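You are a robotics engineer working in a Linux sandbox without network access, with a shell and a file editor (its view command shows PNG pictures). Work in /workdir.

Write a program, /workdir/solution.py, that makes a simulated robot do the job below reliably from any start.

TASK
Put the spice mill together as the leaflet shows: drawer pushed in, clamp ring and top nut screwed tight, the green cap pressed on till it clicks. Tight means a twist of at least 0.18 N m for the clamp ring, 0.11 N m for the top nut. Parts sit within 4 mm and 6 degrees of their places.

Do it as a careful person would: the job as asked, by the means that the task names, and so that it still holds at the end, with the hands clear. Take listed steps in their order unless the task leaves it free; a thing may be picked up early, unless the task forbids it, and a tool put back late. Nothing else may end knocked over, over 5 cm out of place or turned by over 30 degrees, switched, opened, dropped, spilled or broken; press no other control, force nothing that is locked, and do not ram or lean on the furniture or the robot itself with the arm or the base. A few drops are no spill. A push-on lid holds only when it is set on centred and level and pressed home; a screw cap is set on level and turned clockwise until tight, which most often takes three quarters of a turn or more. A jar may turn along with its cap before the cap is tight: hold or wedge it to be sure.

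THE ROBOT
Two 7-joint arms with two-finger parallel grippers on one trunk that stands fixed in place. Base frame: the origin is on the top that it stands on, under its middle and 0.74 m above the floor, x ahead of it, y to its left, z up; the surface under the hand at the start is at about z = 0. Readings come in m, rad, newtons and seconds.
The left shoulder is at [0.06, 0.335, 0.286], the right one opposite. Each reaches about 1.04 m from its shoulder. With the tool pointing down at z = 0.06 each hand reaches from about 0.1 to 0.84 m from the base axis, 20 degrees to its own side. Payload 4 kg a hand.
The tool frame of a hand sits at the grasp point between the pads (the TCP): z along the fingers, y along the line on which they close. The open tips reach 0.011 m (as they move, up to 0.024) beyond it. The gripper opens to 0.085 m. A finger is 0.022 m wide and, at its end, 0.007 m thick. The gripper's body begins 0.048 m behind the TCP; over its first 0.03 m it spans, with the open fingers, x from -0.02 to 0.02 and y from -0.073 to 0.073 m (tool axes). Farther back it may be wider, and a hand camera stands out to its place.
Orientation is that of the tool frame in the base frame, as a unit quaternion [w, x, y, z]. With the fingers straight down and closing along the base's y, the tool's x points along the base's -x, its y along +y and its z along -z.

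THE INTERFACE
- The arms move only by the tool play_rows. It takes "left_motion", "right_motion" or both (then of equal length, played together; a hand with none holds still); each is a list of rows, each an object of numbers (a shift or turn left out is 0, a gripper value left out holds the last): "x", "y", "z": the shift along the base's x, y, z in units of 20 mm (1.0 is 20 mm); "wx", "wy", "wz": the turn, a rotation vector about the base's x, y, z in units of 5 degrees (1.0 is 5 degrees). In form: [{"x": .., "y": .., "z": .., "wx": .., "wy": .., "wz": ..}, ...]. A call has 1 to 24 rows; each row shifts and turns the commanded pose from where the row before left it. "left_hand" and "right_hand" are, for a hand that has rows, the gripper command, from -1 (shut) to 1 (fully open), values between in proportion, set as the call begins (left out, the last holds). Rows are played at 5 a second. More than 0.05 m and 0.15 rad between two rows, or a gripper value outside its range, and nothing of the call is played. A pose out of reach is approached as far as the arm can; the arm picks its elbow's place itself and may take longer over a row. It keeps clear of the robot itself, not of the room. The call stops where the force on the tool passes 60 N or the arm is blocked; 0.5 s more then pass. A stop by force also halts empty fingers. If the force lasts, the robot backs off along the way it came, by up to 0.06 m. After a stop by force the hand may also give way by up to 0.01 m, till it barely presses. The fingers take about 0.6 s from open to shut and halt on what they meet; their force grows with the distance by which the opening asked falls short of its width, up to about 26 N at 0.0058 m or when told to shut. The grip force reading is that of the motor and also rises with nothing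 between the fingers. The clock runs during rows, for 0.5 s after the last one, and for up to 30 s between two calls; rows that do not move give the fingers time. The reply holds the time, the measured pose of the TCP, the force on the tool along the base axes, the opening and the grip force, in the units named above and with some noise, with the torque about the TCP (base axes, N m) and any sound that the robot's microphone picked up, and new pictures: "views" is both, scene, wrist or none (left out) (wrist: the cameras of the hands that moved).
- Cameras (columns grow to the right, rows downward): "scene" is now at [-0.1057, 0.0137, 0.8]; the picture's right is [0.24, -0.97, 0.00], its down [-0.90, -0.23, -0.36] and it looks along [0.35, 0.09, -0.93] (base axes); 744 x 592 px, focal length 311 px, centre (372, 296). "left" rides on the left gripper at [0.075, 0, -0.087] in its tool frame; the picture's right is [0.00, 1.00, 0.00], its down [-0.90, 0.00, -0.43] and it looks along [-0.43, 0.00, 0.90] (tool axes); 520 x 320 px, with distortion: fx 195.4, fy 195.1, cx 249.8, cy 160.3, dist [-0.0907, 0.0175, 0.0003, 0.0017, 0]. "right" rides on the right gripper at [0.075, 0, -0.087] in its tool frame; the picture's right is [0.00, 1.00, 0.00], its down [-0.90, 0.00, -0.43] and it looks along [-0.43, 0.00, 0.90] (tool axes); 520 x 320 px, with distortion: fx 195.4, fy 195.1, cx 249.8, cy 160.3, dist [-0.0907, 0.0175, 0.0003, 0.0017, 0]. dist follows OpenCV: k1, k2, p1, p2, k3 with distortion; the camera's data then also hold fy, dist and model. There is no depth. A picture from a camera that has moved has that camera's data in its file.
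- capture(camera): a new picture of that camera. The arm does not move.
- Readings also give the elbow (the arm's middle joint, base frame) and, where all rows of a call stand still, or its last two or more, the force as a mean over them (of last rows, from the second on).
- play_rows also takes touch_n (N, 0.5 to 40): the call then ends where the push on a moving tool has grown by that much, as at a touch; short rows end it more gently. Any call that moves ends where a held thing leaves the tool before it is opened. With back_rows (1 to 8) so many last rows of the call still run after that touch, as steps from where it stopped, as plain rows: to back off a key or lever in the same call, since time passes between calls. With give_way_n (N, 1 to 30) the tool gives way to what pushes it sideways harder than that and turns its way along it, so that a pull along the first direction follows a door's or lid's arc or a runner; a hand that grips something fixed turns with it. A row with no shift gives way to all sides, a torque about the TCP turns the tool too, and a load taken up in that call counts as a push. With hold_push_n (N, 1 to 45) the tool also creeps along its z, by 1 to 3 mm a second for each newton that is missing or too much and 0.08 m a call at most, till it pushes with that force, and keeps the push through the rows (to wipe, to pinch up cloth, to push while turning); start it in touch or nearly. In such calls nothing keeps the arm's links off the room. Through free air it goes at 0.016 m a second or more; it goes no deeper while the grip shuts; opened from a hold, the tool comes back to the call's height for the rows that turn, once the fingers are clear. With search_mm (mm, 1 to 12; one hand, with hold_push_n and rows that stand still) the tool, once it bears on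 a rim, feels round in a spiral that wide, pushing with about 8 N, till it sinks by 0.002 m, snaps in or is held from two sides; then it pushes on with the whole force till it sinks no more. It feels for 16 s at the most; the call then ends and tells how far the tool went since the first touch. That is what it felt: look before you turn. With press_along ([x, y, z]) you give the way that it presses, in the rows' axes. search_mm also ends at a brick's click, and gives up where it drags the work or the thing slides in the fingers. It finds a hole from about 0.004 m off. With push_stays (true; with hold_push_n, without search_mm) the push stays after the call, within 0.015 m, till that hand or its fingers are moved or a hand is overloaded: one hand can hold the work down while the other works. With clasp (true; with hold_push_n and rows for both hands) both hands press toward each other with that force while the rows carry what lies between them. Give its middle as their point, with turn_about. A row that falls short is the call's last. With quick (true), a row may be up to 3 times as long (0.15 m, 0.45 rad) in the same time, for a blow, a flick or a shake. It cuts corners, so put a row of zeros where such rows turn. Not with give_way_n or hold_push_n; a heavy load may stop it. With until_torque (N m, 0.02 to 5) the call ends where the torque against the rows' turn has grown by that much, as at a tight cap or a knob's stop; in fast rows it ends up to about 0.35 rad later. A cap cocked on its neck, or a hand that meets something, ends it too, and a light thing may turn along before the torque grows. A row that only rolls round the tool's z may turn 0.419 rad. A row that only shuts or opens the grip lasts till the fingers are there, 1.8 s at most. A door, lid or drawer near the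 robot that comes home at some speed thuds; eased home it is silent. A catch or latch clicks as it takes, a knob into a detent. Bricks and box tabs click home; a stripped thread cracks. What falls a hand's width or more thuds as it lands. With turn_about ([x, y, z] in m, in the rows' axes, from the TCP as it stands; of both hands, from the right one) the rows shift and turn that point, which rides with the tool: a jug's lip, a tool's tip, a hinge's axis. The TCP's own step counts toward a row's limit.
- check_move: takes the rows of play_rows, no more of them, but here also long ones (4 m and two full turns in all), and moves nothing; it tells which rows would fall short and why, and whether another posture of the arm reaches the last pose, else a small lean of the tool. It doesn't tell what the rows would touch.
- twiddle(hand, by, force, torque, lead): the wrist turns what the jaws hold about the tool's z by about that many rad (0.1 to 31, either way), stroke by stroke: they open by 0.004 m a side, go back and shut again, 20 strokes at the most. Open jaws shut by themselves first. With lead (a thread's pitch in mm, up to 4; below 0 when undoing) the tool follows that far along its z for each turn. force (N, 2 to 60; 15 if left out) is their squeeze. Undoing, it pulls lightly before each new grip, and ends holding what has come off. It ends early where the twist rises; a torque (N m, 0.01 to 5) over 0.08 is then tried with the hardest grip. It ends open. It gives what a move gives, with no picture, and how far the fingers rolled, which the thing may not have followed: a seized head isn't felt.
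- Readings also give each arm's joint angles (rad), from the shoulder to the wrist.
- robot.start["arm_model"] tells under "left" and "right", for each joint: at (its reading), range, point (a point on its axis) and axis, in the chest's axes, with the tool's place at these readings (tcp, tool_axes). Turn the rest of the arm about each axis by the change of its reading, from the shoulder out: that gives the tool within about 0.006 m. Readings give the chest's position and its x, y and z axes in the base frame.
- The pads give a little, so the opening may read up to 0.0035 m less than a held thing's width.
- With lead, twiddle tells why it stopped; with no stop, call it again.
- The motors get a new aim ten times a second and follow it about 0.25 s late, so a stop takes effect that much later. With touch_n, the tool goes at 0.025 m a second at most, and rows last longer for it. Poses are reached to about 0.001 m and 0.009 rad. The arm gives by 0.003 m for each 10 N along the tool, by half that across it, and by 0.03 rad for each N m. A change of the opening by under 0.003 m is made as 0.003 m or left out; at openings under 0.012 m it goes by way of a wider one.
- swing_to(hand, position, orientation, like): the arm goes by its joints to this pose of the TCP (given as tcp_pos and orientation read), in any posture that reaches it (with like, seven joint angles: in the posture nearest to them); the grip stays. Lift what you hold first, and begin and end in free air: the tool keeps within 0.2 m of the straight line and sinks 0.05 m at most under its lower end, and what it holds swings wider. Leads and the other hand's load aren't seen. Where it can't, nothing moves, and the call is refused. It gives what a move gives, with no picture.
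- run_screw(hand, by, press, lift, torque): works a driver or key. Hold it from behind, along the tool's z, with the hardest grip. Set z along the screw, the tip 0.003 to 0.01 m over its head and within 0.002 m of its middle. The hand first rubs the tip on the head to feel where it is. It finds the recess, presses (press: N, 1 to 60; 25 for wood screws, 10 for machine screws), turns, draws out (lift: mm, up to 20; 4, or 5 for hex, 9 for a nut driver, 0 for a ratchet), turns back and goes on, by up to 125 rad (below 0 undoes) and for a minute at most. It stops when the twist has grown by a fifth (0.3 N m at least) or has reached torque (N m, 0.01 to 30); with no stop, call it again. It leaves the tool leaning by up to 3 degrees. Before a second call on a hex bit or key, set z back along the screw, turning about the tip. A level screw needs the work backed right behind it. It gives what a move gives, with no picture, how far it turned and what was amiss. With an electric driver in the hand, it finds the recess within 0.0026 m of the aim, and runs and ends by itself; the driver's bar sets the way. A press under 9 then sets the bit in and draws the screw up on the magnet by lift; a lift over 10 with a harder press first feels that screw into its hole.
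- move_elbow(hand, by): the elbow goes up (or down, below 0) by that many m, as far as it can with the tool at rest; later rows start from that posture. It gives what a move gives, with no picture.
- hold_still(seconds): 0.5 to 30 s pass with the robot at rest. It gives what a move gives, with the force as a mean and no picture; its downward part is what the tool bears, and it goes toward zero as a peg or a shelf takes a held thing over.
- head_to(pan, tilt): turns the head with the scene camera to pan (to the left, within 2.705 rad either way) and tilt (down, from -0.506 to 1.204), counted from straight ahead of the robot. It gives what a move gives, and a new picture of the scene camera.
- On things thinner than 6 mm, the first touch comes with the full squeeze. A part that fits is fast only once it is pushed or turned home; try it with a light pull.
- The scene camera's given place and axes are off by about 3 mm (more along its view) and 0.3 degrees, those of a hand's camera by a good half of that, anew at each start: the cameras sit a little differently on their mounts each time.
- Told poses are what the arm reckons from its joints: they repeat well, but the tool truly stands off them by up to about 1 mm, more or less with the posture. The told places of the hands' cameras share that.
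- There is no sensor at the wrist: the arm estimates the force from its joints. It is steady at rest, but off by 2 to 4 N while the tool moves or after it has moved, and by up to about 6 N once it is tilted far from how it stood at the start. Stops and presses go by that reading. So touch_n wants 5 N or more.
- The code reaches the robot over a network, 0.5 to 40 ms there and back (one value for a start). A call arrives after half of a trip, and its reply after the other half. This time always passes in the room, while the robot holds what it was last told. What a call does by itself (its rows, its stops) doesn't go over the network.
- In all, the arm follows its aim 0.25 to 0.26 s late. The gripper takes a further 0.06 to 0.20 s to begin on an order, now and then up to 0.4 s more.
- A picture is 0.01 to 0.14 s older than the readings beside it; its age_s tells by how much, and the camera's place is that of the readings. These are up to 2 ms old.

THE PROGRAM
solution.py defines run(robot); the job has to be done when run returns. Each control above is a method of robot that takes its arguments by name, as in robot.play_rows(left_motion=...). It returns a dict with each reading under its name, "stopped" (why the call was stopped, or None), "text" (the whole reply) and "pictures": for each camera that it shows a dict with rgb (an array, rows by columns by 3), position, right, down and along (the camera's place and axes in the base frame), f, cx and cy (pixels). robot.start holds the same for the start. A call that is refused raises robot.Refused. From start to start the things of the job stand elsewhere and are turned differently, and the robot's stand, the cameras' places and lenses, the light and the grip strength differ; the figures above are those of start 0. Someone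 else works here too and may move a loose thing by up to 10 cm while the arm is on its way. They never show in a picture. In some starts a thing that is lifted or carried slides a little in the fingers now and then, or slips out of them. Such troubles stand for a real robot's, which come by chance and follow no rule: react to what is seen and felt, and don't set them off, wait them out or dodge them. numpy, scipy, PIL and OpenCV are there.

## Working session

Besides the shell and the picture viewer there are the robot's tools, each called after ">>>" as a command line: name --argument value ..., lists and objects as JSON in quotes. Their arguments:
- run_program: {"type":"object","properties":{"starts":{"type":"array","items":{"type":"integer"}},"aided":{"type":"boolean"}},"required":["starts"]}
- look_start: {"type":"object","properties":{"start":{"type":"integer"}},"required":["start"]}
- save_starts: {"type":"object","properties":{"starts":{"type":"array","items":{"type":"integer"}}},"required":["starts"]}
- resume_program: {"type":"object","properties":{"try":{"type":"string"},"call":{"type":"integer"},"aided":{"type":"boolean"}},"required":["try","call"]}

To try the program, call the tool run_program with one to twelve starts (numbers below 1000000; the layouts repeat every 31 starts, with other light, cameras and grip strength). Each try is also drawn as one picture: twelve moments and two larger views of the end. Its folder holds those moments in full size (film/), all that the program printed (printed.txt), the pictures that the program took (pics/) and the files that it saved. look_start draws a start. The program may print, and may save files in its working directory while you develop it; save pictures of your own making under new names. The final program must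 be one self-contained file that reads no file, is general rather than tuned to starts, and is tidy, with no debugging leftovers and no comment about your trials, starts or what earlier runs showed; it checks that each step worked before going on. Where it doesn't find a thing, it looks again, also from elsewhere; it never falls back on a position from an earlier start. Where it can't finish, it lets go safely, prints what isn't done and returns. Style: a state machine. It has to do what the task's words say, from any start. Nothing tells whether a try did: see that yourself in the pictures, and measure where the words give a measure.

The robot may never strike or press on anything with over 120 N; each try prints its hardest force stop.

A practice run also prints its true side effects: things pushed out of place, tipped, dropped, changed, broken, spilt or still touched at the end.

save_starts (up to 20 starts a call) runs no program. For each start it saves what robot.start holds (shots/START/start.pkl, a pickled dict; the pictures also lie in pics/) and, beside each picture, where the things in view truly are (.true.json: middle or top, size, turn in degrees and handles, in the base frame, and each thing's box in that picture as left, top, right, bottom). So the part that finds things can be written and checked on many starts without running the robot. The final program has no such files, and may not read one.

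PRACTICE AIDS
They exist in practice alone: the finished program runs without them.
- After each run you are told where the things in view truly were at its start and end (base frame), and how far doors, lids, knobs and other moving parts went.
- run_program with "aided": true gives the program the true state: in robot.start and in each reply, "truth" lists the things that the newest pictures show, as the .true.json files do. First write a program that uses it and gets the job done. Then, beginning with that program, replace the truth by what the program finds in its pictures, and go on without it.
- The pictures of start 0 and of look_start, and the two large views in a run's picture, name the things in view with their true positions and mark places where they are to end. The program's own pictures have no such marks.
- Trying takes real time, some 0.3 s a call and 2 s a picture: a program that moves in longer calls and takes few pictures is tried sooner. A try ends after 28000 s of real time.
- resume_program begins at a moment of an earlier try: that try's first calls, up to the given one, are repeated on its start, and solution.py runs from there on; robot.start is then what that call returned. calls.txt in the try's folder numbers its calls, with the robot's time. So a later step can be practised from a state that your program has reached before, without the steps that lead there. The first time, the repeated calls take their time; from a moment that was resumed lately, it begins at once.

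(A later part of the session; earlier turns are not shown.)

```bash
cd /workdir; cat src/e_arm.py src/f_plan.py
```

```text
# ----------------------------------------------------------------------------
# The arms
# ----------------------------------------------------------------------------

UPPER_ARM, FOREARM, WRIST_TO_TCP = 0.421, 0.314, 0.3095
WIDEST = 0.085
MOUNT = Pose([0.075, 0, -0.087], frame([-0.43, 0, 0.9], EY))


def tip_reach(opening):
    """How far the fingertips stand beyond the TCP at this opening."""
    return np.sqrt(0.05715 ** 2 - (opening / 2 - 0.0055) ** 2) - 0.0326


@functools.lru_cache(maxsize=None)
def gripper_shape(millimetres):
    half, tip = millimetres / 2, tip_reach(millimetres * MM) / MM
    blocks = [Block((-22, 22), (-38, 38), (-90, -56)), Block((-42, 42), (-42, 42), (-330, -92)),
              Block((42, 92), (-16, 16), (-112, -73))]
    for side in (1, -1):
        blocks += [Block((-11, 11), (side * half, side * (half + 7)), (tip - 37.5, tip)),
                   Block((-9, 9), (side * (half + 7), side * (half + 14)), (tip - 38, tip - 5)),
                   Block((-20, 20), (side * (half / 2 + 5), side * (half + 31)), (-50, tip - 38)),
                   Block((-20, 20), (side * 8, side * max(half + 31, 62)), (-92, -50))]
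    return Shape(*blocks)


def gripper(opening):
    """The hand with its wrist and camera, in the tool's frame."""
    return gripper_shape(int(round(min(opening, WIDEST) / MM)))


class Hand:
    """One arm: its latest readings, the pose that it was told, and what it can reach."""

    def __init__(self, name, start):
        self.name = name
        self.side = 1 if name == 'left' else -1
        self.shoulder = np.add(start['arm_model'][name]['point'][1], start['chest position'])
        self.mount = MOUNT
        self.load = None
        self.read(start)
        self.aim, self.sure = self.pose, True

    def read(self, reply):
        w, x, y, z = reply[self.name + '_orientation']
        self.pose = Pose(reply[self.name + '_tcp_pos'], Rotation.from_quat([x, y, z, w]).as_matrix())
        self.force = np.array(reply[self.name + '_contact_force'])
        self.moment = np.array(reply[self.name + '_moment'])
        self.opening = reply[self.name + '_opening']
        self.joints = np.array(reply[self.name + '_joint angles'])
        self.elbow = np.array(reply[self.name + '_elbow'])

    def posture(self, p, z):
        """Elbow, wrist and the elbow's axis for a tool at p pointing along z, with the elbow up."""
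        wrist = p - WRIST_TO_TCP * z
        span = np.linalg.norm(wrist - self.shoulder)
        out = (wrist - self.shoulder) / span
        hinge = unit(np.cross(EZ, out))
        run = (UPPER_ARM ** 2 - FOREARM ** 2 + span ** 2) / (2 * span)
        rise = np.sqrt(max(UPPER_ARM ** 2 - run ** 2, 0))
        return self.shoulder + run * out + rise * np.cross(out, hinge), wrist, hinge

    def unrolled(self, p, z):
        """The tool's orientation with the wrist in the middle of its roll."""
        elbow, wrist, hinge = self.posture(p, z)
        y = -swung(wrist - elbow, z) @ hinge
        return np.column_stack([np.cross(y, z), y, z])

    def roll(self, pose):
        return bearing(self.unrolled(pose.p, pose.z).T @ pose.R[:, 0])

    def plain_joints(self, pose):
        """About the joint angles that reach a pose with the elbow up."""
        elbow, wrist, hinge = self.posture(pose.p, pose.z)
        upper, fore = elbow - self.shoulder, wrist - elbow
        return np.radians([-self.side * bearing(wrist - self.shoulder), 90 - bearing([upper @ np.cross(hinge, EZ), upper[2]]),
                           0, angle(upper, fore), 0, angle(fore, pose.z), self.side * self.roll(pose)])

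    def strain(self, pose, roll=True):
        """How near a pose is to the arm's limits: 0 is easy, over 1 is out of reach."""
        elbow, wrist, hinge = self.posture(pose.p, pose.z)
        span = np.linalg.norm(wrist - self.shoulder)
        outward = wrist - self.shoulder
        if np.hypot(*outward[:2]) < 0.12 or abs(bearing(outward)) > 125:
            return 2.0
        return max(0.0, (0.30 - span) / 0.047, (span - 0.64) / 0.07,
                   (angle(wrist - elbow, pose.z) - 90) / 20, (abs(self.roll(pose)) - 100) / 42 if roll else 0)

    def straight(self, start, end, stride=0.045, sweep=0.14):
        """Poses on the straight way from start to end, one for each row."""
        spin = turn_between(start.R, end.R)
        n = int(np.ceil(max(np.linalg.norm(end.p - start.p) / stride, np.linalg.norm(spin) / sweep, 1e-3)))
        return [Pose(start.p + (end.p - start.p) * k / n, turn(spin * k / n) @ start.R) for k in range(1, n + 1)]

    def across(self, start, end):
        """Poses from start to end that go round the shoulder and keep the wrist within its roll."""
        joint = self.side * np.degrees(self.joints[6])
        first = self.roll(start)
        if abs(first) > 145:
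            first = joint + wrap(first - joint)
        last = self.roll(end)
        lean = turn_between(np.eye(3), swung(start.z, end.z))
        gaps = [np.hypot(*(pose.p - WRIST_TO_TCP * pose.z - self.shoulder)[:2]) for pose in (start, end)]

        def at(s):
            z = turn(lean * s) @ start.z
            p = start.p + (end.p - start.p) * s
            outward = (p - WRIST_TO_TCP * z - self.shoulder) * [1, 1, 0]
            p = p + unit(outward) * max(0.0, min(*gaps, 0.27) - np.linalg.norm(outward))
            return Pose(p, self.unrolled(p, z) @ about(EZ, first + (last - first) * s))

        for n in itertools.count(len(self.straight(start, end))):
            way = [start] + [at(k / n) for k in range(1, n + 1)]
            if all(np.linalg.norm(b.p - a.p) < 0.048 and np.linalg.norm(turn_between(a.R, b.R)) < 0.147
                   for a, b in zip(way, way[1:])):
                return way[1:]


class Rig:
    """The robot's two arms and its cameras."""

    def __init__(self, robot):
        self.robot = robot
        self.left, self.right = self.hands = Hand('left', robot.start), Hand('right', robot.start)
        self.reply = robot.start

    def other(self, hand):
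        return self.right if hand is self.left else self.left

    def take(self, reply):
        self.reply = reply
        for hand in self.hands:
            hand.read(reply)
        return reply

    def play(self, ways, grips=None, **options):
        """Takes each hand through its list of poses; gives the reason if it was stopped."""
        count = max(len(way) for way in ways.values())
        for first in range(0, count, 24):
            call = dict(options)
            for hand, way in ways.items():
                rows = []
                for k in range(first, min(first + 24, count)):
                    pose = way[min(k, len(way) - 1)]
                    step = np.concatenate([(pose.p - hand.aim.p) / 0.02,
                                           turn_between(hand.aim.R, pose.R) / np.radians(5)])
                    rows.append(dict(zip(('x', 'y', 'z', 'wx', 'wy', 'wz'), np.round(step, 6).tolist())))
                    hand.aim = pose
                call[hand.name + '_motion'] = rows
                if grips and grips.get(hand) is not None and first == 0:
                    call[hand.name + '_hand'] = float(np.clip(2 * grips[hand] / WIDEST - 1, -1, 1))
            reply = self.take(self.robot.play_rows(**call))
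            stopped = reply['stopped'] or ('a pose was out of reach' if 'out of reach' in reply['text'] else None)
            yielding = 'hold_push_n' in options or 'give_way_n' in options
            for hand in ways:
                if stopped or yielding:
                    hand.aim, hand.sure = hand.pose, False
            if stopped:
                return stopped
        return None

    def move(self, hand, pose, grip=None, stride=0.045, sweep=0.14, **options):
        return self.play({hand: hand.straight(hand.aim, pose, stride, sweep)}, {hand: grip}, **options)

    def touch(self, hand, goal, force, stride=0.005):
        """Goes straight toward the goal till the push grows by this force; gives the reason of any other stop."""
        start, way = hand.aim, unit(goal.p - hand.aim.p)
        stopped = self.move(hand, goal, stride=stride, touch_n=force)
        if stopped and 'as much as was asked' in stopped:
            hand.aim = Pose(start.p + way * (way @ (hand.pose.p - start.p)), goal.R)
            return None
        return stopped

    def swing(self, hand, pose):
        x, y, z, w = Rotation.from_matrix(pose.R).as_quat()
        reply = self.take(self.robot.swing_to(hand=hand.name, position=pose.p.tolist(), orientation=[w, x, y, z],
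                                              like=hand.plain_joints(pose).tolist()))
        hand.aim, hand.sure = (hand.pose, False) if reply['stopped'] else (pose, True)
        return reply['stopped']

    def twiddle(self, hand, **options):
        reply = self.take(self.robot.twiddle(hand=hand.name, **options))
        hand.aim, hand.sure = hand.pose, False
        return reply

    def grip(self, hand, opening):
        return self.play({hand: [hand.aim]}, {hand: opening})

    def look(self, hand):
        """A picture from the hand's camera, with the hand's own fingers masked."""
        picture = self.take(self.robot.play_rows(**{hand.name + '_motion': [{}]}, views='wrist'))['pictures'][hand.name]
        tool = Pose(hand.pose.p, told_camera(picture).R @ MOUNT.R.T)
        view = View(picture, tool @ hand.mount)
        view.tool = tool
        view.mask([tool(block.corners) for block in gripper(hand.opening).solids if block.span[2, 1] > -0.065])
        return view


# ----------------------------------------------------------------------------
# What stands where, and planning grasps and ways between it
# ----------------------------------------------------------------------------

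POST = Shape(Lathe([(0, 0), (62, 0), (62, 420), (0, 420)]))
MILL_ROOM = Shape(Lathe([(0, -20), (105, -20), (105, 60), (0, 60)]))
DRAWER_ROOM = Shape(Block((-62, 62), (-205, -60), (-20, 60)))
CRUISE = 0.075
DRAWER_OUT, DRAWER_LEFT = 0.112, 0.03
PITCHES = range(-165, 181, 15)


class Mishap(Exception):
    """A step did not go as it should."""


class World:
    """The board, the leaflet and the parts, as last seen."""

    def __init__(self, rig):
        self.rig = rig
        self.parts = {part.name: part for part in mill_parts()}
        self.box = self.parts['box']
        self.board = None
        self.reserved = []
        self.fixtures = {'post': (POST, Pose())}
        for hand in rig.hands:
            self.fixtures[hand.name + ' arm'] = (POST, Pose(level(hand.shoulder)))

    def seat(self, part):
        return self.box.pose @ Pose(np.array(part.seat) * MM)

    def inside_board(self, points):
        """How far these points lie inside the board's outline."""
        return (BOARD.high[:2] - np.abs(self.board.inv(points)[..., :2])).min(-1)

    def ground(self, points, margin=0.0):
        return np.where(self.inside_board(points) > -margin, BOARD_TOP, 0.0)

    def standing(self, without=()):
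        held = [hand.load.part for hand in self.rig.hands if hand.load]
        return [(part.shape, part.pose) for part in self.parts.values()
                if part.pose and part not in without and part not in held]

    def obstacles(self, hand=None, without=()):
        things = self.standing(without) + list(self.fixtures.values())
        if hand:
            other = self.rig.other(hand)
            things.append((gripper(other.opening), other.pose))
        return things

    def room(self, shape, pose, things, most=0.02):
        """The gap between a shape and the nearest of these things, as far as it is under `most`."""
        return min([most] + [gap_between(shape, pose, *thing, most) for thing in things])

    def headroom(self, shape, pose):
        points = pose(shape.points)
        return float((points[:, 2] - self.ground(points, 2 * MM)).min())

    def way_room(self, hand, way, opening, without=()):
        things = self.obstacles(hand, without)
        bodies = [(gripper(opening), Pose())] + ([(hand.load.part.shape, hand.load.hold)] if hand.load else [])
        return min(min(self.room(shape, tool @ hold, things), self.headroom(shape, tool @ hold))
                   for tool in way for shape, hold in bodies)

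    def route(self, hand, goal, opening):
        """The lowest way to the goal that keeps clear of everything, or None."""
        start = hand.aim
        bodies = [(gripper(opening), Pose())] + ([(hand.load.part.shape, hand.load.hold)] if hand.load else [])
        wanted = min(0.015, 0.7 * self.way_room(hand, [start, goal], opening))
        floor = max(start.p[2], goal.p[2]) if length(goal.p - start.p) < 0.1 else max(
            tool.p[2] + CRUISE - (tool @ hold)(shape.points)[:, 2].min()
            for tool in (start, goal) for shape, hold in bodies)
        ways = []
        for height in [min(floor, start.p[2], goal.p[2])] * (length(goal.p - start.p) < 0.1) + [
                floor + 0.04 * k for k in range(10)]:
            up, over = (tool.shifted(EZ * max(0.0, height - tool.p[2])) for tool in (start, goal))
            way = hand.across(up, over)
            if up.p[2] > start.p[2] + MM:
                way = hand.straight(start, up) + [up] + way
            if over.p[2] > goal.p[2] + MM:
                way = way + [over] + hand.straight(over, goal)
            halves = [Pose((a.p + b.p) / 2, b.R) for a, b in zip([start] + way, way)]
            if self.way_room(hand, way + halves, opening) >= wanted:
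                ways.append((max(hand.strain(tool, roll=False) for tool in way), len(ways), way))
                if ways[-1][0] < 1:
                    break
        return min(ways)[2] if ways else None

    def free_spots(self, part, count):
        """Flat places within easy reach of both hands where there is most room around a part."""
        spots = np.array([self.board([x, y, 0]) for x in np.arange(-0.26, 0.13, 0.02)
                          for y in np.arange(-0.4, 0.41, 0.02)])
        spots[:, 2] = self.ground(spots)
        spread = np.hypot(*(part.shape.high - part.shape.low)[:2]) / 2
        spots = spots[np.abs(self.inside_board(spots)) > spread + 0.01]
        room = np.full(len(spots), 0.07 + spread)
        for shape, pose in self.obstacles(without=[part]) + self.reserved:
            outline = pose(shape.points[::3])[:, :2]
            room = np.minimum(room, np.linalg.norm(spots[:, None, :2] - outline, axis=2).min(1))
            room[shape.distance(pose.inv(spots + 5 * MM * EZ)) < 0] = 0
        awkward = np.array([sum(max(0, hand.strain(Pose(spot + 0.02 * EZ, frame(-EZ, EX)), roll=False) - 0.5)
                                for hand in self.rig.hands) for spot in spots])
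        merit = room - 0.02 * np.minimum(awkward, 3) + 2 * spots[:, 2] - 0.03 * np.linalg.norm(spots - part.middle, axis=1)
        chosen = []
        for spot in spots[np.argsort(-merit)]:
            if len(chosen) < count and all(length(spot - other) > 0.05 for other in chosen):
                chosen.append(spot)
        return chosen


@dataclass(eq=False)
class Grasp:
    """A way to hold a part: `hold` is the part's pose in the tool's frame."""
    part: Part
    handle: Handle
    hand: Hand
    hold: Pose
    pitch: float
    opening: float = WIDEST

    @property
    def width(self):
        return self.handle.width * MM

    def tool(self, pose):
        """The tool's pose when the part has this one."""
        return pose @ self.hold.inv


def tool_axes(part, handle, pitches):
    """Orientations of the tool, in the part's frame, that close across a handle."""
    first = bearing(part.pose.R.T @ np.cross(EZ, part.pose.z)) if part.pose.tilt > 3 else 0
    for side in first + np.arange(0, 360, 15) if handle.wall is None else (handle.wall, handle.wall + 180):
        closing = heading(side)
        for pitch in pitches:
            z = about(closing, pitch) @ -EZ
            R = np.column_stack([np.cross(closing, z), closing, z])
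            if abs((part.pose.R @ closing)[2]) < 0.45 and angle(part.pose.R @ z, -EZ) < 68:
                yield R, pitch


def holds(handle, R, pitch):
    """Poses of the part in a tool so turned, the firmest first."""
    tip = tip_reach(handle.width * MM)
    if pitch == 0:
        return [Pose(handle.point(handle.low + rise) - R[:, 2] * tip, R).inv for rise in (0, 1.5, 3)]
    line = np.array([handle.point(h) for h in np.linspace(handle.low - 1, handle.high, 12)])
    options = []
    for height, depth, aside in itertools.product(np.linspace(handle.low + 2, handle.high - 2, 4),
                                                  (2, 4, 7), (0, -4, 4, -7, 7)):
        hold = Pose(handle.point(height) - R @ [aside * MM, 0, tip - depth * MM], R).inv
        inside = hold(line)
        cover = np.clip(np.minimum(11 * MM - np.abs(inside[:, 0]), tip - inside[:, 2]), 0, 3 * MM).mean()
        options.append((-cover + 0.01 * MM * abs(aside), len(options), hold))
    return [hold for cover, _, hold in sorted(options) if cover < -1.2 * MM]


class Planner:
    """Chooses the hand and the grasp for taking a part from where it is to one of several poses."""

    APPROACH = 0.045

    def __init__(self, world):
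        self.world = world

    def ease(self, hand, tool):
        """The cost of reaching for this pose; infinite where the arm cannot."""
        strain = max(hand.strain(tool), hand.strain(tool.shifted(-self.APPROACH * tool.z)))
        return strain + length(level(tool.p - hand.shoulder)) if strain < 1 else np.inf

    def pads_clear(self, grasp, pose):
        tip, half = tip_reach(grasp.width), grasp.width / 2
        corners = grasp.tool(pose)(list(itertools.product(
            (-0.011, 0.011), (-half - 0.01, -half, half, half + 0.01), (tip, tip - 0.03))))
        return (corners[:, 2] - self.world.ground(corners, 2 * MM)).min() > 0.6 * MM

    def room(self, grasp, pose):
        """The least gap round the open hand on its way in to a part with this pose."""
        world, tool, shape = self.world, grasp.tool(pose), gripper(grasp.opening)
        if world.headroom(shape, tool) < 0 or gap_between(shape, tool, grasp.part.shape, pose, MM) < 0:
            return -1.0
        things = world.obstacles(without=[grasp.part])
        return min(world.room(shape, tool.shifted(-back * tool.z), things) for back in (0, 0.02, self.APPROACH))

    def options(self, part, handles, pitches, hands):
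        found = []
        for handle in handles:
            for R, pitch in tool_axes(part, handle, pitches):
                poses = holds(handle, R, pitch)
                for hand in hands if poses else ():
                    tool = part.pose @ poses[0].inv
                    cost = self.ease(hand, tool) + angle(tool.z, -EZ) / 60
                    if np.isfinite(cost):
                        found.append((cost, [Grasp(part, handle, hand, hold, pitch) for hold in poses]))
        return sorted(found, key=lambda option: option[0])

    def choose(self, part, handles, pitches, goals=None, hands=None, dislike=None):
        """The best grasp and where it takes the part; `goals(grasp)` lists the poses that would do."""
        best = (np.inf, None, None)
        for cost, grasps in self.options(part, handles, pitches, hands or self.world.rig.hands):
            if cost >= best[0]:
                break
            cost += dislike(grasps[0]) if dislike else 0
            grasps = [grasp for grasp in grasps if self.pads_clear(grasp, part.pose)]
            if cost >= best[0] or not grasps:
                continue
            cost += self.crowding(grasps[0], part.pose)
            if goals is None:
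                best = min(best, (cost, grasps[0], None), key=lambda option: option[0])
                continue
            ends = [(cost + extra + self.ease(grasps[0].hand, grasps[0].tool(goal)), goal)
                    for extra, goal in goals(grasps[0])] if cost < best[0] else []
            for total, goal in sorted(ends, key=lambda end: end[0])[:6]:
                grasp = next((grasp for grasp in grasps if self.pads_clear(grasp, goal)), None)
                if grasp and total < best[0]:
                    grasp.opening = grasps[0].opening
                    total += self.tightness(self.room(grasp, goal)) + (
                        0 if grasp is grasps[0] else self.tightness(self.room(grasp, part.pose)))
                    best = min(best, (total, grasp, goal), key=lambda option: option[0])
        return best[1:]

    def crowding(self, grasp, pose):
        """Sets how wide the hand opens for a grasp, and gives the cost of the things around it."""
        costs = []
        for spare, cost in ((14 * MM, 0), (7 * MM, 0.4)):
            grasp.opening = min(WIDEST, grasp.width + spare)
            costs.append((cost + self.tightness(self.room(grasp, pose)), grasp.opening))
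            if costs[-1][0] < 0.4:
                break
        cost, grasp.opening = min(costs)
        return cost

    @staticmethod
    def tightness(room):
        return np.inf if room < 1.5 * MM else 2 * max(0.0, 1 - room / 0.012) ** 2

    def site(self):
        """Where to build the mill, and the parts that have to be cleared from there."""
        world, box = self.world, self.world.box
        drawer = world.parts['drawer']
        sites = [(0.6, Pose(world.board([x, y, BOARD_TOP]), about(EZ, yaw)))
                 for x in np.arange(-0.07, 0.071, 0.02) for y in np.arange(-0.34, 0.341, 0.02)
                 for yaw in range(0, 360, 15) if abs(world.board([x, y, 0])[1]) < 0.16]
        if box.pose.tilt < 1 and world.inside_board(box.pose(BOX.solids[0].corners)).min() > -0.01:
            sites.append((0, box.pose))
        loose = [part for part in world.parts.values() if part is not box and part.pose]
        outlines = [(part, part.pose(part.shape.points[::4])) for part in loose]
        outlines += [(None, pose(shape.points[::4])) for shape, pose in world.fixtures.values()]
        outlines = [(part, points[points[:, 2] < 0.15]) for part, points in outlines]
        ranked = []
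        for cost, site in sites:
            cost += 3 * length(level(site.p) - [0.32, 0, 0]) + length(site.p - box.pose.p)
            blockers = []
            for part, points in outlines:
                local = level(site.inv(points))
                gap = np.hypot(local[:, 0], local[:, 1]).min() - MILL_ROOM.high[0]
                if part is not drawer:
                    gap = min(gap, DRAWER_ROOM.distance(local).min())
                cost += 0.3 * np.clip(1 - gap / 0.04, 0, 1)
                if gap < 0:
                    cost += np.inf if part is None or part.name == 'spindle' else 1
                    blockers.append(part)
            ranked.append((cost, len(ranked), site, blockers))
        for cost, _, site, blockers in sorted(ranked):
            if np.isfinite(cost) and self.workable(site):
                return site, blockers
        raise Mishap('there is no place to build the mill')

    def workable(self, site):
        """Whether both hands can work over a box standing here, and the left or right one at its drawer."""
        hands, drawer = self.world.rig.hands, self.world.parts['drawer']
        if any(hand.strain(Pose(site(height * EZ), frame(-EZ, EX)), roll=False) > 0.4
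               for hand in hands for height in (0.08, 0.3)):
            return False
        front = drawer.handles[0].point(10) + np.array(drawer.seat) * MM
        hand = min(hands, key=lambda hand: length(hand.shoulder - drawer.middle))
        tools = [[site @ Pose(front - out * EY, frame(-EZ, side * EX)) for out in (DRAWER_OUT, 0)] for side in (1, -1)]
        return all(hand.strain(tool, roll=False) < 0.6 for tool in tools[0]) and all(
            self.world.room(gripper(0.02), pair[0], self.world.fixtures.values()) > 0.015 for pair in tools)
```

```bash
cd /workdir; cat src/g_skills.py dbg.py exlib.py ex.py dev.py; cat show.py mk
```

```text
# ----------------------------------------------------------------------------
# Moving, looking and handling parts
# ----------------------------------------------------------------------------


class Worker:
    """What the robot can do with a part."""

    def __init__(self, robot):
        self.rig = Rig(robot)
        self.world = World(self.rig)
        self.planner = Planner(self.world)

    # ---- moving ----

    def resting_pose(self, hand):
        return Pose(level(hand.shoulder) + 0.36 * heading(70 * hand.side) + 0.33 * EZ, frame(-EZ, EX))

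    def park(self, hand):
        if length(hand.aim.p - self.resting_pose(hand).p) > 0.02:
            self.travel(hand, self.resting_pose(hand), alone=False)

    def travel(self, hand, goal, opening=None, alone=True):
        if alone:
            self.park(self.rig.other(hand))
        way = self.world.route(hand, goal, max(hand.opening, opening or 0))
        if way is None:
            raise Mishap('no free way for the %s hand' % hand.name)
        stopped = self.rig.play({hand: way}, {hand: opening})
        roomy = self.world.way_room(hand, [hand.pose, goal], hand.opening) >= 0.02
        if stopped and not (roomy and 'reach' in stopped and length(goal.p - hand.pose.p) < 0.06):
            raise Mishap(stopped)
        if roomy and (abs(hand.joints[2]) > 0.5 or not hand.sure):
            self.expect_no_stop(self.rig.swing(hand, goal))
        if length(hand.pose.p - goal.p) > 0.004:
            self.expect_no_stop(self.rig.grip(hand, opening))
        if length(hand.pose.p - goal.p) > 0.004 or length(turn_between(hand.pose.R, goal.R)) > 0.04:
            hand.aim, hand.sure = hand.pose, False
            raise Mishap('the %s hand fell short of its goal' % hand.name)

    def expect_no_stop(self, stopped):
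        if stopped:
            raise Mishap(stopped)

    def slide(self, hand, goal, opening=None, stride=0.015):
        self.expect_no_stop(self.rig.move(hand, goal, opening, stride))

    def lower(self, hand, goal, force=10, stride=0.005):
        """Goes straight to the goal or till something is touched; gives how far short it ended."""
        way = unit(goal.p - hand.aim.p)
        self.expect_no_stop(self.rig.touch(hand, goal, force, stride))
        return float((goal.p - hand.pose.p) @ way)

    def feel_in(self, hand, seat, slack, twist=0):
        """Lowers the load to within `slack` of its seat, and feels round for the hole wherever it bears earlier."""
        for _ in range(8):
            goal = Pose([*hand.aim.p[:2], seat.p[2] - MM], hand.aim.R)
            if self.lower(hand, goal, 5, 1.5 * MM) < slack + MM:
                return
            self.peck(hand, seat, twist)
        raise Mishap('the %s does not go down' % hand.load.part.name)

    def peck(self, hand, seat, twist):
        """Dabs the load on a rim, each time where the hole is now likeliest, till it sinks."""
        steps = np.arange(-20, 21) * 0.2 * MM
        places = np.stack(np.meshgrid(steps, steps), -1)
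        chance = (1 + ((places / [MM, 0.7 * MM]) ** 2).sum(-1) / 4) ** -3
        rim, place, lag = hand.pose.p[2], np.zeros(2), level(hand.aim.p - hand.pose.p)
        axis = (seat @ hand.load.hold).p
        for k in range(40):
            def pose(height, degrees, place=place):
                tool = Pose(level(seat([*place, 0])) + (rim + height * MM) * EZ, seat.R)
                return tool.turned(about(EZ, degrees), axis + tool.p - seat.p).shifted(lag)

            turns = np.linspace(-twist, twist, 2 * twist // 7 + 1) * (-1) ** k
            lifted = hand.aim.shifted((rim + 2 * MM - hand.aim.p[2]) * EZ)
            way = [lifted] * 2 + hand.straight(lifted, pose(2.5, turns[0])) + [pose(2.5, turns[0]), pose(-0.5, turns[0])]
            self.expect_no_stop(self.rig.play({hand: way + [pose(-2.5, degrees) for degrees in turns]}))
            lagging = level(hand.aim.p - hand.pose.p)
            tried = place + (seat.R.T @ (lag - lagging))[:2]
            print('   peck', k, place * 1e3, tried * 1e3, round((hand.pose.p[2] - rim) * 1e3, 1), hand.force)
            if hand.pose.p[2] < rim - 1.5 * MM:
                return
            lag = (lag + lagging) / 2
            chance *= 1 - 0.9 * np.exp(-(np.linalg.norm(places - tried, axis=-1) / (0.55 * MM)) ** 4)
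            place = places.reshape(-1, 2)[np.argmax(ndimage.gaussian_filter(chance, 1.8))]
        raise Mishap('the %s finds no hole' % hand.load.part.name)

    # ---- looking ----

    def look(self, hand, subject=()):
        view = self.rig.look(hand)
        view.screens = self.world.standing(without=subject)
        if hand.load and hand.load.part not in subject:
            view.screens.append((hand.load.part.shape, view.tool @ hand.load.hold))
        return view

    def viewpoint(self, part, R):
        """A pose of a tool so turned from which its camera has the part in the middle."""
        distance = max(0.175, 0.09 + 1.5 * part.shape.radius)
        return Pose(part.middle - R @ MOUNT(EZ * distance), R)

    def calibrate(self, hand):
        """Finds where the hand's camera truly sits, from views of the box with the wrist rolled."""
        box = self.world.box
        rows, found = [], []
        for roll in (-110, 0, 110):
            above = box.pose([0, 0, 0.14])
            self.travel(hand, Pose(above, hand.unrolled(above, -EZ) @ about(EZ, roll)), WIDEST)
            view = self.look(hand, [box])
            fit = fit_shape(BOX, box.pose, [view], freedom(10, (0.2, 0.2, 5)), (6, 4, 3, 2, 1.2, 0.8))
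            rows.append(np.hstack([np.eye(3)[:, :2], -view.tool.R]))
            found.append(fit.pose.p - [0, 0, BOARD_TOP])
        rows, found = np.vstack(rows), np.concatenate(found)
        solution = np.linalg.lstsq(rows, found, rcond=None)[0]
        print('calib', hand.name, solution * 1e3, np.abs(rows @ solution - found).max() * 1e3, fit.support)
        hand.mount = hand.mount.shifted(solution[2:])
        box.pose = Pose([*solution[:2], BOARD_TOP], about(EZ, fit.pose.yaw))

    # ---- taking and letting go ----

    def close_on(self, grasp):
        hand, part = grasp.hand, grasp.part
        tool = grasp.tool(part.pose)
        self.travel(hand, tool.shifted(-Planner.APPROACH * tool.z), grasp.opening)
        if self.lower(hand, tool) > 2.5 * MM:
            raise Mishap('the fingers met something on their way to the ' + part.name)
        self.expect_no_stop(self.rig.grip(hand, 0))
        if not -4 * MM < hand.opening - grasp.width < 2 * MM:
            raise Mishap('the fingers did not close on the ' + part.name)
        seen = (hand.pose.inv @ part.pose).p - grasp.hold.p
        grasp.hold = grasp.hold.shifted(seen * [1, 0, 1])
        hand.load = grasp

    def let_go(self, hand, back=Planner.APPROACH):
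        grasp = hand.load
        grasp.part.pose = hand.pose @ grasp.hold
        hand.load = None
        self.rig.grip(hand, grasp.opening)
        self.slide(hand, hand.aim.shifted(-back * hand.aim.z))

    def take(self, part, handles, pitches, goals=None, dislike=None):
        """Plans a grasp, looks again from close by, and lifts the part. Gives the grasp and its goal."""
        hands = None
        for _ in range(3):
            grasp, goal = self.planner.choose(part, handles, pitches, goals, hands, dislike)
            if grasp is None:
                return None, None
            before = part.pose
            self.inspect(grasp)
            if length(part.pose.p - before.p) < 5 * MM and length(turn_between(before.R, part.pose.R)) < 0.06:
                self.close_on(grasp)
                self.slide(grasp.hand, grasp.hand.aim.shifted(0.035 * EZ))
                return grasp, goal
        raise Mishap('the %s does not stay where it is seen' % part.name)

    def set_down(self, hand, goal):
        tool = hand.load.tool(goal)
        self.travel(hand, tool.shifted(0.02 * EZ))
        if self.lower(hand, tool.shifted(-MM * EZ)) > 8 * MM:
            raise Mishap('something lies where the %s was to go' % hand.load.part.name)
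        self.let_go(hand)

    def move_part(self, part, goals):
        grasp, goal = self.take(part, part.handles, PITCHES, goals)
        if grasp is None:
            raise Mishap('no grasp moves the ' + part.name)
        self.set_down(grasp.hand, goal)

    def restage(self, part):
        """Moves a part to a free flat spot and stands it up there; from upside down it is laid on its side."""
        spots = self.world.free_spots(part, 5)
        shape = part.shape
        overturned = part.pose.tilt > 115

        def goals(grasp):
            closing = grasp.hold.R[1]
            R = about(closing, -90 * np.sign(grasp.pitch)) if overturned else np.eye(3)
            foot = R @ shape.middle * [1, 1, 0] + EZ * (shape.points @ R[2]).min()
            poses = [(0.1 * rank, Pose(spot, about(EZ, yaw)) @ Pose(-foot, R))
                     for rank, spot in enumerate(spots) for yaw in range(0, 360, 30)]
            leans = [angle(grasp.tool(pose).z, -EZ) for _, pose in poses[:1]]
            return [(cost + leans[0] / 60, pose) for cost, pose in poses] if leans[0] < 68 else []

        self.move_part(part, goals)


import pickle, time, os, re
np.set_printoptions(precision=2, suppress=True, linewidth=200)
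NAMES = {'box': 'spice mill box', 'drawer': 'mill drawer', 'spindle': 'mill spindle', 'hopper': 'mill hopper', 'lid': 'hopper lid', 'crank': 'mill crank', 'knob': 'crank knob', 'cap': 'knob cap'}
def save(name, obj): pickle.dump(obj, open(name + '.pkl', 'wb'))
def pp(p): return None if p is None else (p.p, p.R)
def up(t): return None if t is None else Pose(*t)
class Spy:
    def __init__(self, robot):
        self.r = robot; self.n = 0; self.T = {}; self.Refused = robot.Refused; self.start = dict(robot.start); self.note(robot.start); self.last = robot.start; self.verbose = False
    def note(self, o):
        for t in o.get('truth') or []: self.T[t['name']] = t
    def __getattr__(self, k):
        def f(**a):
            self.n += 1
            o = getattr(self.r, k)(**a); self.note(o); self.last = o
            with open('joints.txt', 'a') as out:
                for h in ('left', 'right'):
                    if h + '_motion' in a or a.get('hand') == h:
                        print(self.n, o['time'], k, h, len(a.get(h + '_motion', ())), np.round(np.array(o[h + '_tcp_pos']) * 1e3, 1), np.array(o[h + '_joint angles']), np.array(o[h + '_elbow']), np.array(o[h + '_contact_force']), o[h + '_opening'], self.said()[:120], file=out)
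            return o
        return f
    def truth(self, name): return self.T.get(NAMES.get(name, name))
    def said(self):
        return ' | '.join(l for l in self.last['text'].splitlines() if not re.match(r'(left|right)_|(left|right) joints allow|chest|head pan|time:|truth', l))[:600]
def mark(w, name, extra=None):
    s = w.rig.robot
    save('mark_' + name, dict(n=s.n, T=s.T, arm_model=s.start['arm_model'], board=pp(w.world.board), extra=extra,
        fixtures={k: pp(v[1]) for k, v in w.world.fixtures.items()},
        parts={k: (pp(p.pose), p.fitted) for k, p in w.world.parts.items()},
        hands={h.name: (pp(h.mount), pp(h.aim), h.load and (h.load.part.name, h.load.part.handles.index(h.load.handle), pp(h.load.hold), h.load.pitch, h.load.opening)) for h in w.rig.hands}))
    print('MARK', name, 'call', s.n, 't', w.rig.reply['time'])
def restore(robot, path, cls):
    d = pickle.load(open(path, 'rb')); s = Spy(robot); s.start['arm_model'] = d['arm_model']; s.n = d['n']; s.T = {**d['T'], **s.T}
    w = cls(s); w.world.board = up(d['board'])
    for k, v in d['fixtures'].items(): w.world.fixtures[k] = ({'leaflet': LEAFLET, 'holder': HOLDER}.get(k, POST), up(v))
    for k, (p, f) in d['parts'].items(): w.world.parts[k].pose = up(p); w.world.parts[k].fitted = f
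    for h in w.rig.hands:
        m, a, l = d['hands'][h.name]; h.mount = up(m); h.aim = up(a); h.sure = False
        if l: p = w.world.parts[l[0]]; h.load = Grasp(p, p.handles[l[1]], h, up(l[2]), l[3], l[4])
    return w, d['extra']
def keep(view, name, w=None):
    save(name, dict(rgb=view.rgb.astype(np.float16), camera=pp(view.camera), tool=pp(view.tool), focal=view.focal, centre=view.centre, dist=view.dist, clear=np.packbits(view.clear),
        T=w and dict(w.rig.robot.T), parts=w and {k: pp(p.pose) for k, p in w.world.parts.items()},
        loads=w and {h.name: (h.load.part.name, pp(h.load.hold)) for h in w.rig.hands if h.load}))
def tell(w, h, tag=''):
    print(tag, 't', w.rig.reply['time'], 'p', np.round(h.pose.p * 1e3, 1), 'err', np.round((h.pose.p - h.aim.p) * 1e3, 1), 'F', h.force, 'M', h.moment, 'op', h.opening, '|', w.rig.robot.said())
def tt(w, *names):
    for n in names:
        t = w.rig.robot.truth(n); print('   T', n, t and (np.round(np.array(t['centre']) * 1e3), t['yaw'], t['tilt'], t['foot_top_z']))
def from_truth(w):
    s = w.rig.robot; b = s.truth('white work board')['centre']; w.world.board = Pose([b[0], b[1], 0])
    w.world.fixtures['leaflet'] = (LEAFLET, Pose([b[0] + 0.145, b[1] + 0.19, 0], about(EY, 28.7)))
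    for p in w.world.parts.values():
        t = s.truth(p.name)
        if t:
            R = about(EZ, t['yaw']); p.pose = Pose(np.array(t['centre']) - R @ p.shape.middle, R)
            if t['tilt'] == 0: p.pose.p[2] = 0.012 if p.pose.p[2] > 0.006 else 0
    w.world.fixtures['holder'] = (HOLDER, w.world.parts['spindle'].pose)
class Dev(Worker):
    k = 0
    def inspect(w, g):
        part, h = g.part, g.hand
        w.travel(h, w.viewpoint(part, g.tool(part.pose).R), g.opening)
        v = w.look(h, [part]); Dev.k += 1; keep(v, 'see%d_%s' % (Dev.k, part.name), w)
        f = fit_shape(part.shape, part.pose, [v], freedom((5, 5, 0.3), (0.1, 0.1, 0.1 if part.round else 3)), (4, 3, 2, 1.2, 0.8))
        print(part.name, h.name, 'seen', (f.pose.p - part.pose.p) * 1e3, round(f.support, 2), 'open', g.opening, 'pitch', g.pitch); part.pose = Pose([*f.pose.p[:2], float(w.world.ground(f.pose.p))], about(EZ, f.pose.yaw))
    def take(w, part, *a, **k):
        for _ in range(3):
            try: return Worker.take(w, part, *a, **k)
            except Mishap as e:
                print('RETRY', part.name, e); h = min(w.rig.hands, key=lambda h: h.pose.p[2]); h.load = None
                w.rig.grip(h, h.opening + 0.01); w.slide(h, h.aim.shifted(0.1 * EZ)); w.look(h)
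                t = w.rig.robot.truth(part.name); R = about(EZ, t['yaw']); part.pose = Pose(np.array(t['centre']) - R @ part.shape.middle, R); tt(w, part.name)
        raise Mishap('gave up')
def take(w, name, goals=None):
    part = w.world.parts[name]
    if name == 'spindle': hold = w.world.fixtures.pop('holder')
    g, goal = w.take(part, part.fitting_handles, [0], goals)
    if g is None:
        w.restage(part); tt(w, name); g, goal = w.take(part, part.fitting_handles, [0], goals)
    tell(w, g.hand, 'taken')
    if name == 'spindle': w.world.fixtures['holder'] = hold
    return g
def inhand(w, h, tag, v=None):
    g = h.load
    if v is None: v = w.look(h, [g.part]); keep(v, tag, w)
    v.screens = []
    f = fit_shape(g.part.shape, g.hold, [v], freedom((2, 0.5, 3), (0.5 if g.part.round else 2, 2, 0.1 if g.part.round else 2)), (3, 2, 1.2, 0.8), [v.tool])
    m = g.part.shape.middle
    print(tag, 'hold', g.hold(m) * 1e3, 'fit-', (f.pose(m) - g.hold(m)) * 1e3, np.degrees(turn_between(g.hold.R, f.pose.R)), round(f.support, 2), f.samples)
    return f
def spun(w, g, seat):
    h = g.hand
    return min((seat @ Pose(R=about(EZ, a)) for a in range(0, 360, 15)), key=lambda s: abs(h.roll(g.tool(s))))
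def see_box(w, h, tag):
    box = w.world.box
    v = w.look(h, [box]); keep(v, tag, w)
    t = w.rig.robot.truth('box'); c = np.array([*t['centre'][:2], 0.012])
    if length(c - box.pose.p) > 0.003 or abs(wrap(t['yaw'] - box.pose.yaw)) > 2: print('BOX MOVED', c - box.pose.p, t['yaw'] - box.pose.yaw); box.pose = Pose(c, about(EZ, t['yaw']))
    f = fit_shape(BOX, box.pose, [v], freedom((5, 5, 0.5), (0.1, 0.1, 3)), (4, 3, 2, 1.2, 0.8))
    print(tag, 'box', (f.pose.p - box.pose.p) * 1e3, round(wrap(f.pose.yaw - box.pose.yaw), 2), round(f.support, 2), f.samples)
    box.pose = Pose(f.pose.p, about(EZ, f.pose.yaw))
    return v
def do_drawer(w):
    W = w.world; d = W.parts['drawer']
    g = take(w, 'drawer', lambda g: [(0, W.seat(d).shifted(-DRAWER_OUT * W.box.pose.R[:, 1]))]); h = g.hand
    out = -W.box.pose.R[:, 1]
    w.travel(h, g.tool(W.seat(d)).shifted(0.11 * out + 0.003 * EZ))
    v = see_box(w, h, 'front'); f = inhand(w, h, 'front', v); g.hold = f.pose
    out = -W.box.pose.R[:, 1]
    w.slide(h, g.tool(W.seat(d)).shifted(0.11 * out + 0.004 * EZ)); v = see_box(w, h, 'front2'); inhand(w, h, 'front2', v); tt(w, 'drawer', 'box')
    w.lower(h, g.tool(W.seat(d)).shifted(0.03 * out + 0.004 * EZ)); see_box(w, h, 'front3'); tt(w, 'drawer', 'box')
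    w.let_go(h, 0.04)
    T = Pose(W.box.pose([0, -0.135, 0.022]) + EZ * tip_reach(0), h.aim.R)
    w.slide(h, Pose([*T.p[:2], h.aim.p[2]], T.R), 0); w.slide(h, T)
    w.slide(h, T.shifted(-0.041 * out), stride=0.005); tell(w, h, 'pushed')
    w.slide(h, h.aim.shifted(0.015 * out)); w.slide(h, h.aim.shifted(0.08 * EZ)); see_box(w, h, 'shut'); tt(w, 'drawer', 'box')
    d.pose = W.seat(d)
def over(w, name, hover):
    W = w.world; b = W.parts[name]; g = take(w, name); h = g.hand
    w.travel(h, g.tool(spun(w, g, W.seat(b))).shifted(hover * EZ))
    v = see_box(w, h, name + '_over'); inhand(w, h, name + '_over', v)
    return b, g, h, g.tool(spun(w, g, W.seat(b)))
def done(w, h, b, back=0.05):
    w.let_go(h, back); b.pose = Pose(w.world.seat(b).p, about(EZ, b.pose.yaw)); b.fitted = True; keep(w.look(h), b.name + '_done', w); tt(w, b.name, 'box'); mark(w, b.name.split()[0] + '_done')
def search(w, h, mm=4, n=8, tag='search'):
    t = w.rig.reply['time']; p = h.pose.p
    s = w.rig.play({h: [h.aim] * 2}, hold_push_n=n, search_mm=mm)
    print(tag, 'dt', round(w.rig.reply['time'] - t, 1), 'went', (h.pose.p - p) * 1e3, 'F', h.force, '|', w.rig.robot.said())
def resync(w, h, T):
    w.slide(h, T); w.slide(h, T); h.aim, h.sure = h.pose, True; w.slide(h, T)
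def probe(w, h, goal, n=5, stride=0.001):
    way = unit(goal.p - h.aim.p); t = w.rig.reply['time']
    w.expect_no_stop(w.rig.touch(h, goal, n, stride)); s = float((goal.p - h.pose.p) @ way)
    print('  probe short', round(s * 1e3, 1), 'xy err', (h.pose.p - goal.p)[:2] * 1e3, 'F', h.force, 'stopped' if w.rig.reply['stopped'] else '', round(w.rig.reply['time'] - t, 1))
    return s
def aim_at(w, g, tag):
    h, b = g.hand, g.part
    v = see_box(w, h, tag); f = inhand(w, h, tag, v)
    return g.tool(spun(w, g, w.world.seat(b)))
def dither(w, h, T, n=7):
    g = h.load; D = []; tl = []
    for k in range(n):
        w.slide(h, T.shifted(np.array([1, -1, 1]) * (k * 1.43e-3 * (1 if k % 2 else -1)) * 0.5))
        v = w.look(h, [g.part]); t = w.rig.robot.truth(g.part.name); D.append(np.array(t['centre']) - v.tool.p); tl.append(t['tilt'])
    D = np.array(D) * 1e3; m = (D.max(0) + D.min(0)) / 2
    print('DITHER base', m, 'tool', v.tool.R.T @ m, 'spread', D.max(0) - D.min(0), 'tilt', tl, 'tool z', v.tool.z[:2] * 57.3); keep(v, 'dith%d' % w.rig.robot.n, w); inhand(w, h, 'd', v)

def aimed(w, g, tag):
    h, b = g.hand, g.part
    v = see_box(w, h, tag); v.screens = []
    f = fit_shape(b.shape, g.hold, [v], freedom((2, 0.3, 0.2), (0.1, 0.1, 0.1 if b.round else 2)), (3, 2, 1.2, 0.8), [v.tool]); m = b.shape.middle
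    print(tag, 'hold', g.hold(m) * 1e3, 'tight', (f.pose(m) - g.hold(m)) * 1e3, round(f.support, 2))
    f2 = fit_shape(b.shape, g.hold, [v], freedom(3, (4, 4, 0.1 if b.round else 4)), (4, 3, 2, 1.2, 0.8), [v.tool])
    print('    free', (f2.pose(m) - g.hold(m)) * 1e3, np.degrees(turn_between(g.hold.R, f2.pose.R)), round(f2.support, 2)); tt(w, b.name)
    g.hold = f2.pose if b.name == 'hopper' else g.hold.shifted((f.pose(m) - g.hold(m)) * [1, 0, 0])
def put(w, name, entry, slack=0.002, stop=0.0, hover=0.03, twist=0):
    W = w.world; b = W.parts[name]; g = take(w, name); h = g.hand
    w.travel(h, g.tool(spun(w, g, W.seat(b))).shifted((entry + hover) * EZ)); mark(w, name.split()[0] + '_over')
    aimed(w, g, name + '_over'); T = g.tool(spun(w, g, W.seat(b)))
    w.slide(h, T.shifted((entry + 0.004) * EZ)); print('    err', T.inv(h.pose.p)[:2] * 1e3)
    try: w.feel_in(h, T.shifted(stop * EZ), slack, twist)
    except Mishap as e: print('MISHAP', e)
    print(name, 'in', T.inv(h.pose.p) * 1e3, 'F', h.force); keep(w.look(h), name + '_in', w); tt(w, name, 'box')
    return b, g, h, T
def rolled(h, p, roll): return Pose(p, h.unrolled(p, -EZ) @ about(EZ, roll))
def roll_way(h, p, start, end, sink=0.0, step=23.0):
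    n = int(np.ceil(abs(end - start) / step)); return [Pose(p - EZ * sink * k / n, h.unrolled(p, -EZ) @ about(EZ, start + (end - start) * k / n)) for k in range(1, n + 1)]
def strokes(w, h, g, pitch, torque, n, step=23.0, span=130):
    name = g.part.name; p = np.array([*w.world.box.pose.p[:2], h.pose.p[2]])
    for k in range(n):
        w.rig.grip(h, g.width + 0.008); p[2] = h.pose.p[2]
        w.slide(h, Pose(p, h.aim.R)); w.rig.play({h: roll_way(h, p, h.roll(h.aim), -span)}); w.rig.grip(h, 0); m0 = h.moment; f0 = h.force
        s = w.rig.play({h: roll_way(h, p, -span, span, pitch * 2 * span / 360, step)}, until_torque=torque)
        print('stroke', k, 't', w.rig.reply['time'], 'roll', round(h.roll(h.pose)), 'z', round(h.pose.p[2] * 1e3, 1), 'M', m0[2], h.moment[2], 'F', f0, h.force, w.rig.robot.said()[:150]); w.look(h); tt(w, name, 'box')
        if s: return s

def screw(w, h, name, pitch, torque, n=5, by=9.0):
    for k in range(n):
        r = w.rig.twiddle(h, by=by, force=20, torque=torque, lead=pitch); tell(w, h, 'tw'); keep(w.look(h), name.split()[0] + '_tw%d' % k, w); tt(w, name, 'box')
        if r['stopped']: print({k: v for k, v in r.items() if not k.startswith(('left', 'right', 'chest', 'head', 'text', 'pictures', 'truth'))}); break
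def run(robot):
    t0 = time.time(); w, _ = restore(robot, '/workdir/runs/023_start10/mark_thrust_done.pkl', Dev); L, R = w.rig.hands; W = w.world
    b, g, h, T = put(w, 'crank', 0.027, slack=0.003, twist=32); tt(w, 'spindle'); done(w, h, b, 0.06)
    b, g, h, T = put(w, 'lock collar', 0.016, slack=0.003); done(w, h, b, 0.06)
    b, g, h, T = put(w, 'top nut', 0.012, slack=0.008); mark(w, 'nut_on')
    screw(w, h, 'top nut', 1, 0.18, 2, 4.0); tt(w, 'crank', 'spindle')
    print(time.time() - t0)
import glob,pickle,json,sys,time,os
from PIL import Image
_src=''.join(open(f).read() for f in sorted(glob.glob('/workdir/src/[a-y]_*.py')))
exec(compile(_src,'all.py','exec'))
np.set_printoptions(precision=2,suppress=True,linewidth=200)
from vis0 import tile,load,loadpic
def q2R(q): return Rotation.from_quat([q[1],q[2],q[3],q[0]]).as_matrix()
def overlay(view,items,c=None,w=None,size=400,gamma=0.7,col=(0,255,0)):
    c=items[0][1](items[0][0].middle) if c is None else c; w=w or items[0][0].radius*2.3
    uv=view.pixels(c); half=w/view.metres_per_pixel(c)/2/max(0.5,unit(c-view.camera.p)@view.camera.z); k=size/2/half
    M=np.array([[k,0,size/2-k*uv[0]],[0,k,size/2-k*uv[1]]])
    im=cv2.warpAffine(view.rgb,M,(size,size),flags=cv2.INTER_CUBIC); im=np.clip(im,0,255); im=(255*(im/max(60,np.percentile(im,99.5))).clip(0,1)**gamma).astype(np.uint8).copy()
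    for sh,pose in items:
        P,T=view.edges(sh,pose,pitch=2)
        for u in view.pixels(pose(P))*k+M[:,2]: cv2.circle(im,(int(u[0]*16),int(u[1]*16)),12,col,-1,cv2.LINE_AA,4)
    return im
def label(im,t): cv2.putText(im,str(t),(3,14),0,0.45,(0,0,0),3); cv2.putText(im,str(t),(3,14),0,0.45,(255,255,0),1); return im
def up(t): return None if t is None else Pose(*t)
def kept(f):
    d=load(f if f.endswith('.pkl') else f+'.pkl'); v=View.__new__(View)
    v.rgb=d['rgb'].astype(np.float32); v.size=np.array(v.rgb.shape[1::-1]); v.camera=up(d['camera']); v.tool=up(d['tool']); v.focal=d['focal']; v.centre=d['centre']; v.dist=d['dist']
    v.clear=np.unpackbits(d['clear'])[:v.size.prod()].reshape(v.rgb.shape[:2]).astype(bool); v.screens=[]; v.directions=None; v.d=d; v.name=f.split('/')[-1].replace('.pkl','')
    return v
PARTS={p.name:p for p in mill_parts()}
def full(v,items=(),gamma=0.7,k=1.5):
    im=cv2.resize((255*(v.rgb/255).clip(0,1)**gamma).astype(np.uint8),None,fx=k,fy=k,interpolation=cv2.INTER_CUBIC)
    for sh,pose in items:
        P,T=v.edges(sh,pose,pitch=2.5)
        for u in (v.pixels(pose(P))+.5)*k-.5: cv2.circle(im,(int(u[0]*16),int(u[1]*16)),9,(0,255,0),-1,cv2.LINE_AA,4)
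    return label(im,getattr(v,'name',''))
from dev import *
# usage: show.py run name [name...]  -> overlay + plain crops round the box axis
import sys
def items(v):
    P={k:up(p) for k,p in v.d['parts'].items()}
    it=[(BOX,P['box'])]
    for h,(n,hold) in v.d['loads'].items(): it.append((PARTS[n].shape,v.tool@up(hold)))
    return it
if __name__=='__main__':
    ims=[]
    for f in sys.argv[2:]:
        v=kept('runs/%s/%s'%(sys.argv[1],f)); ims.append(full(v,items(v) if os.environ.get('OV','1')=='1' else ()))
    tile(ims,2,'pics/t.png')
#!/bin/sh
cd /workdir; cat src/[a-y]_*.py dbg.py exlib.py ${1:-ex.py} > solution.py; python3 -c "import ast;ast.parse(open('solution.py').read())"
```

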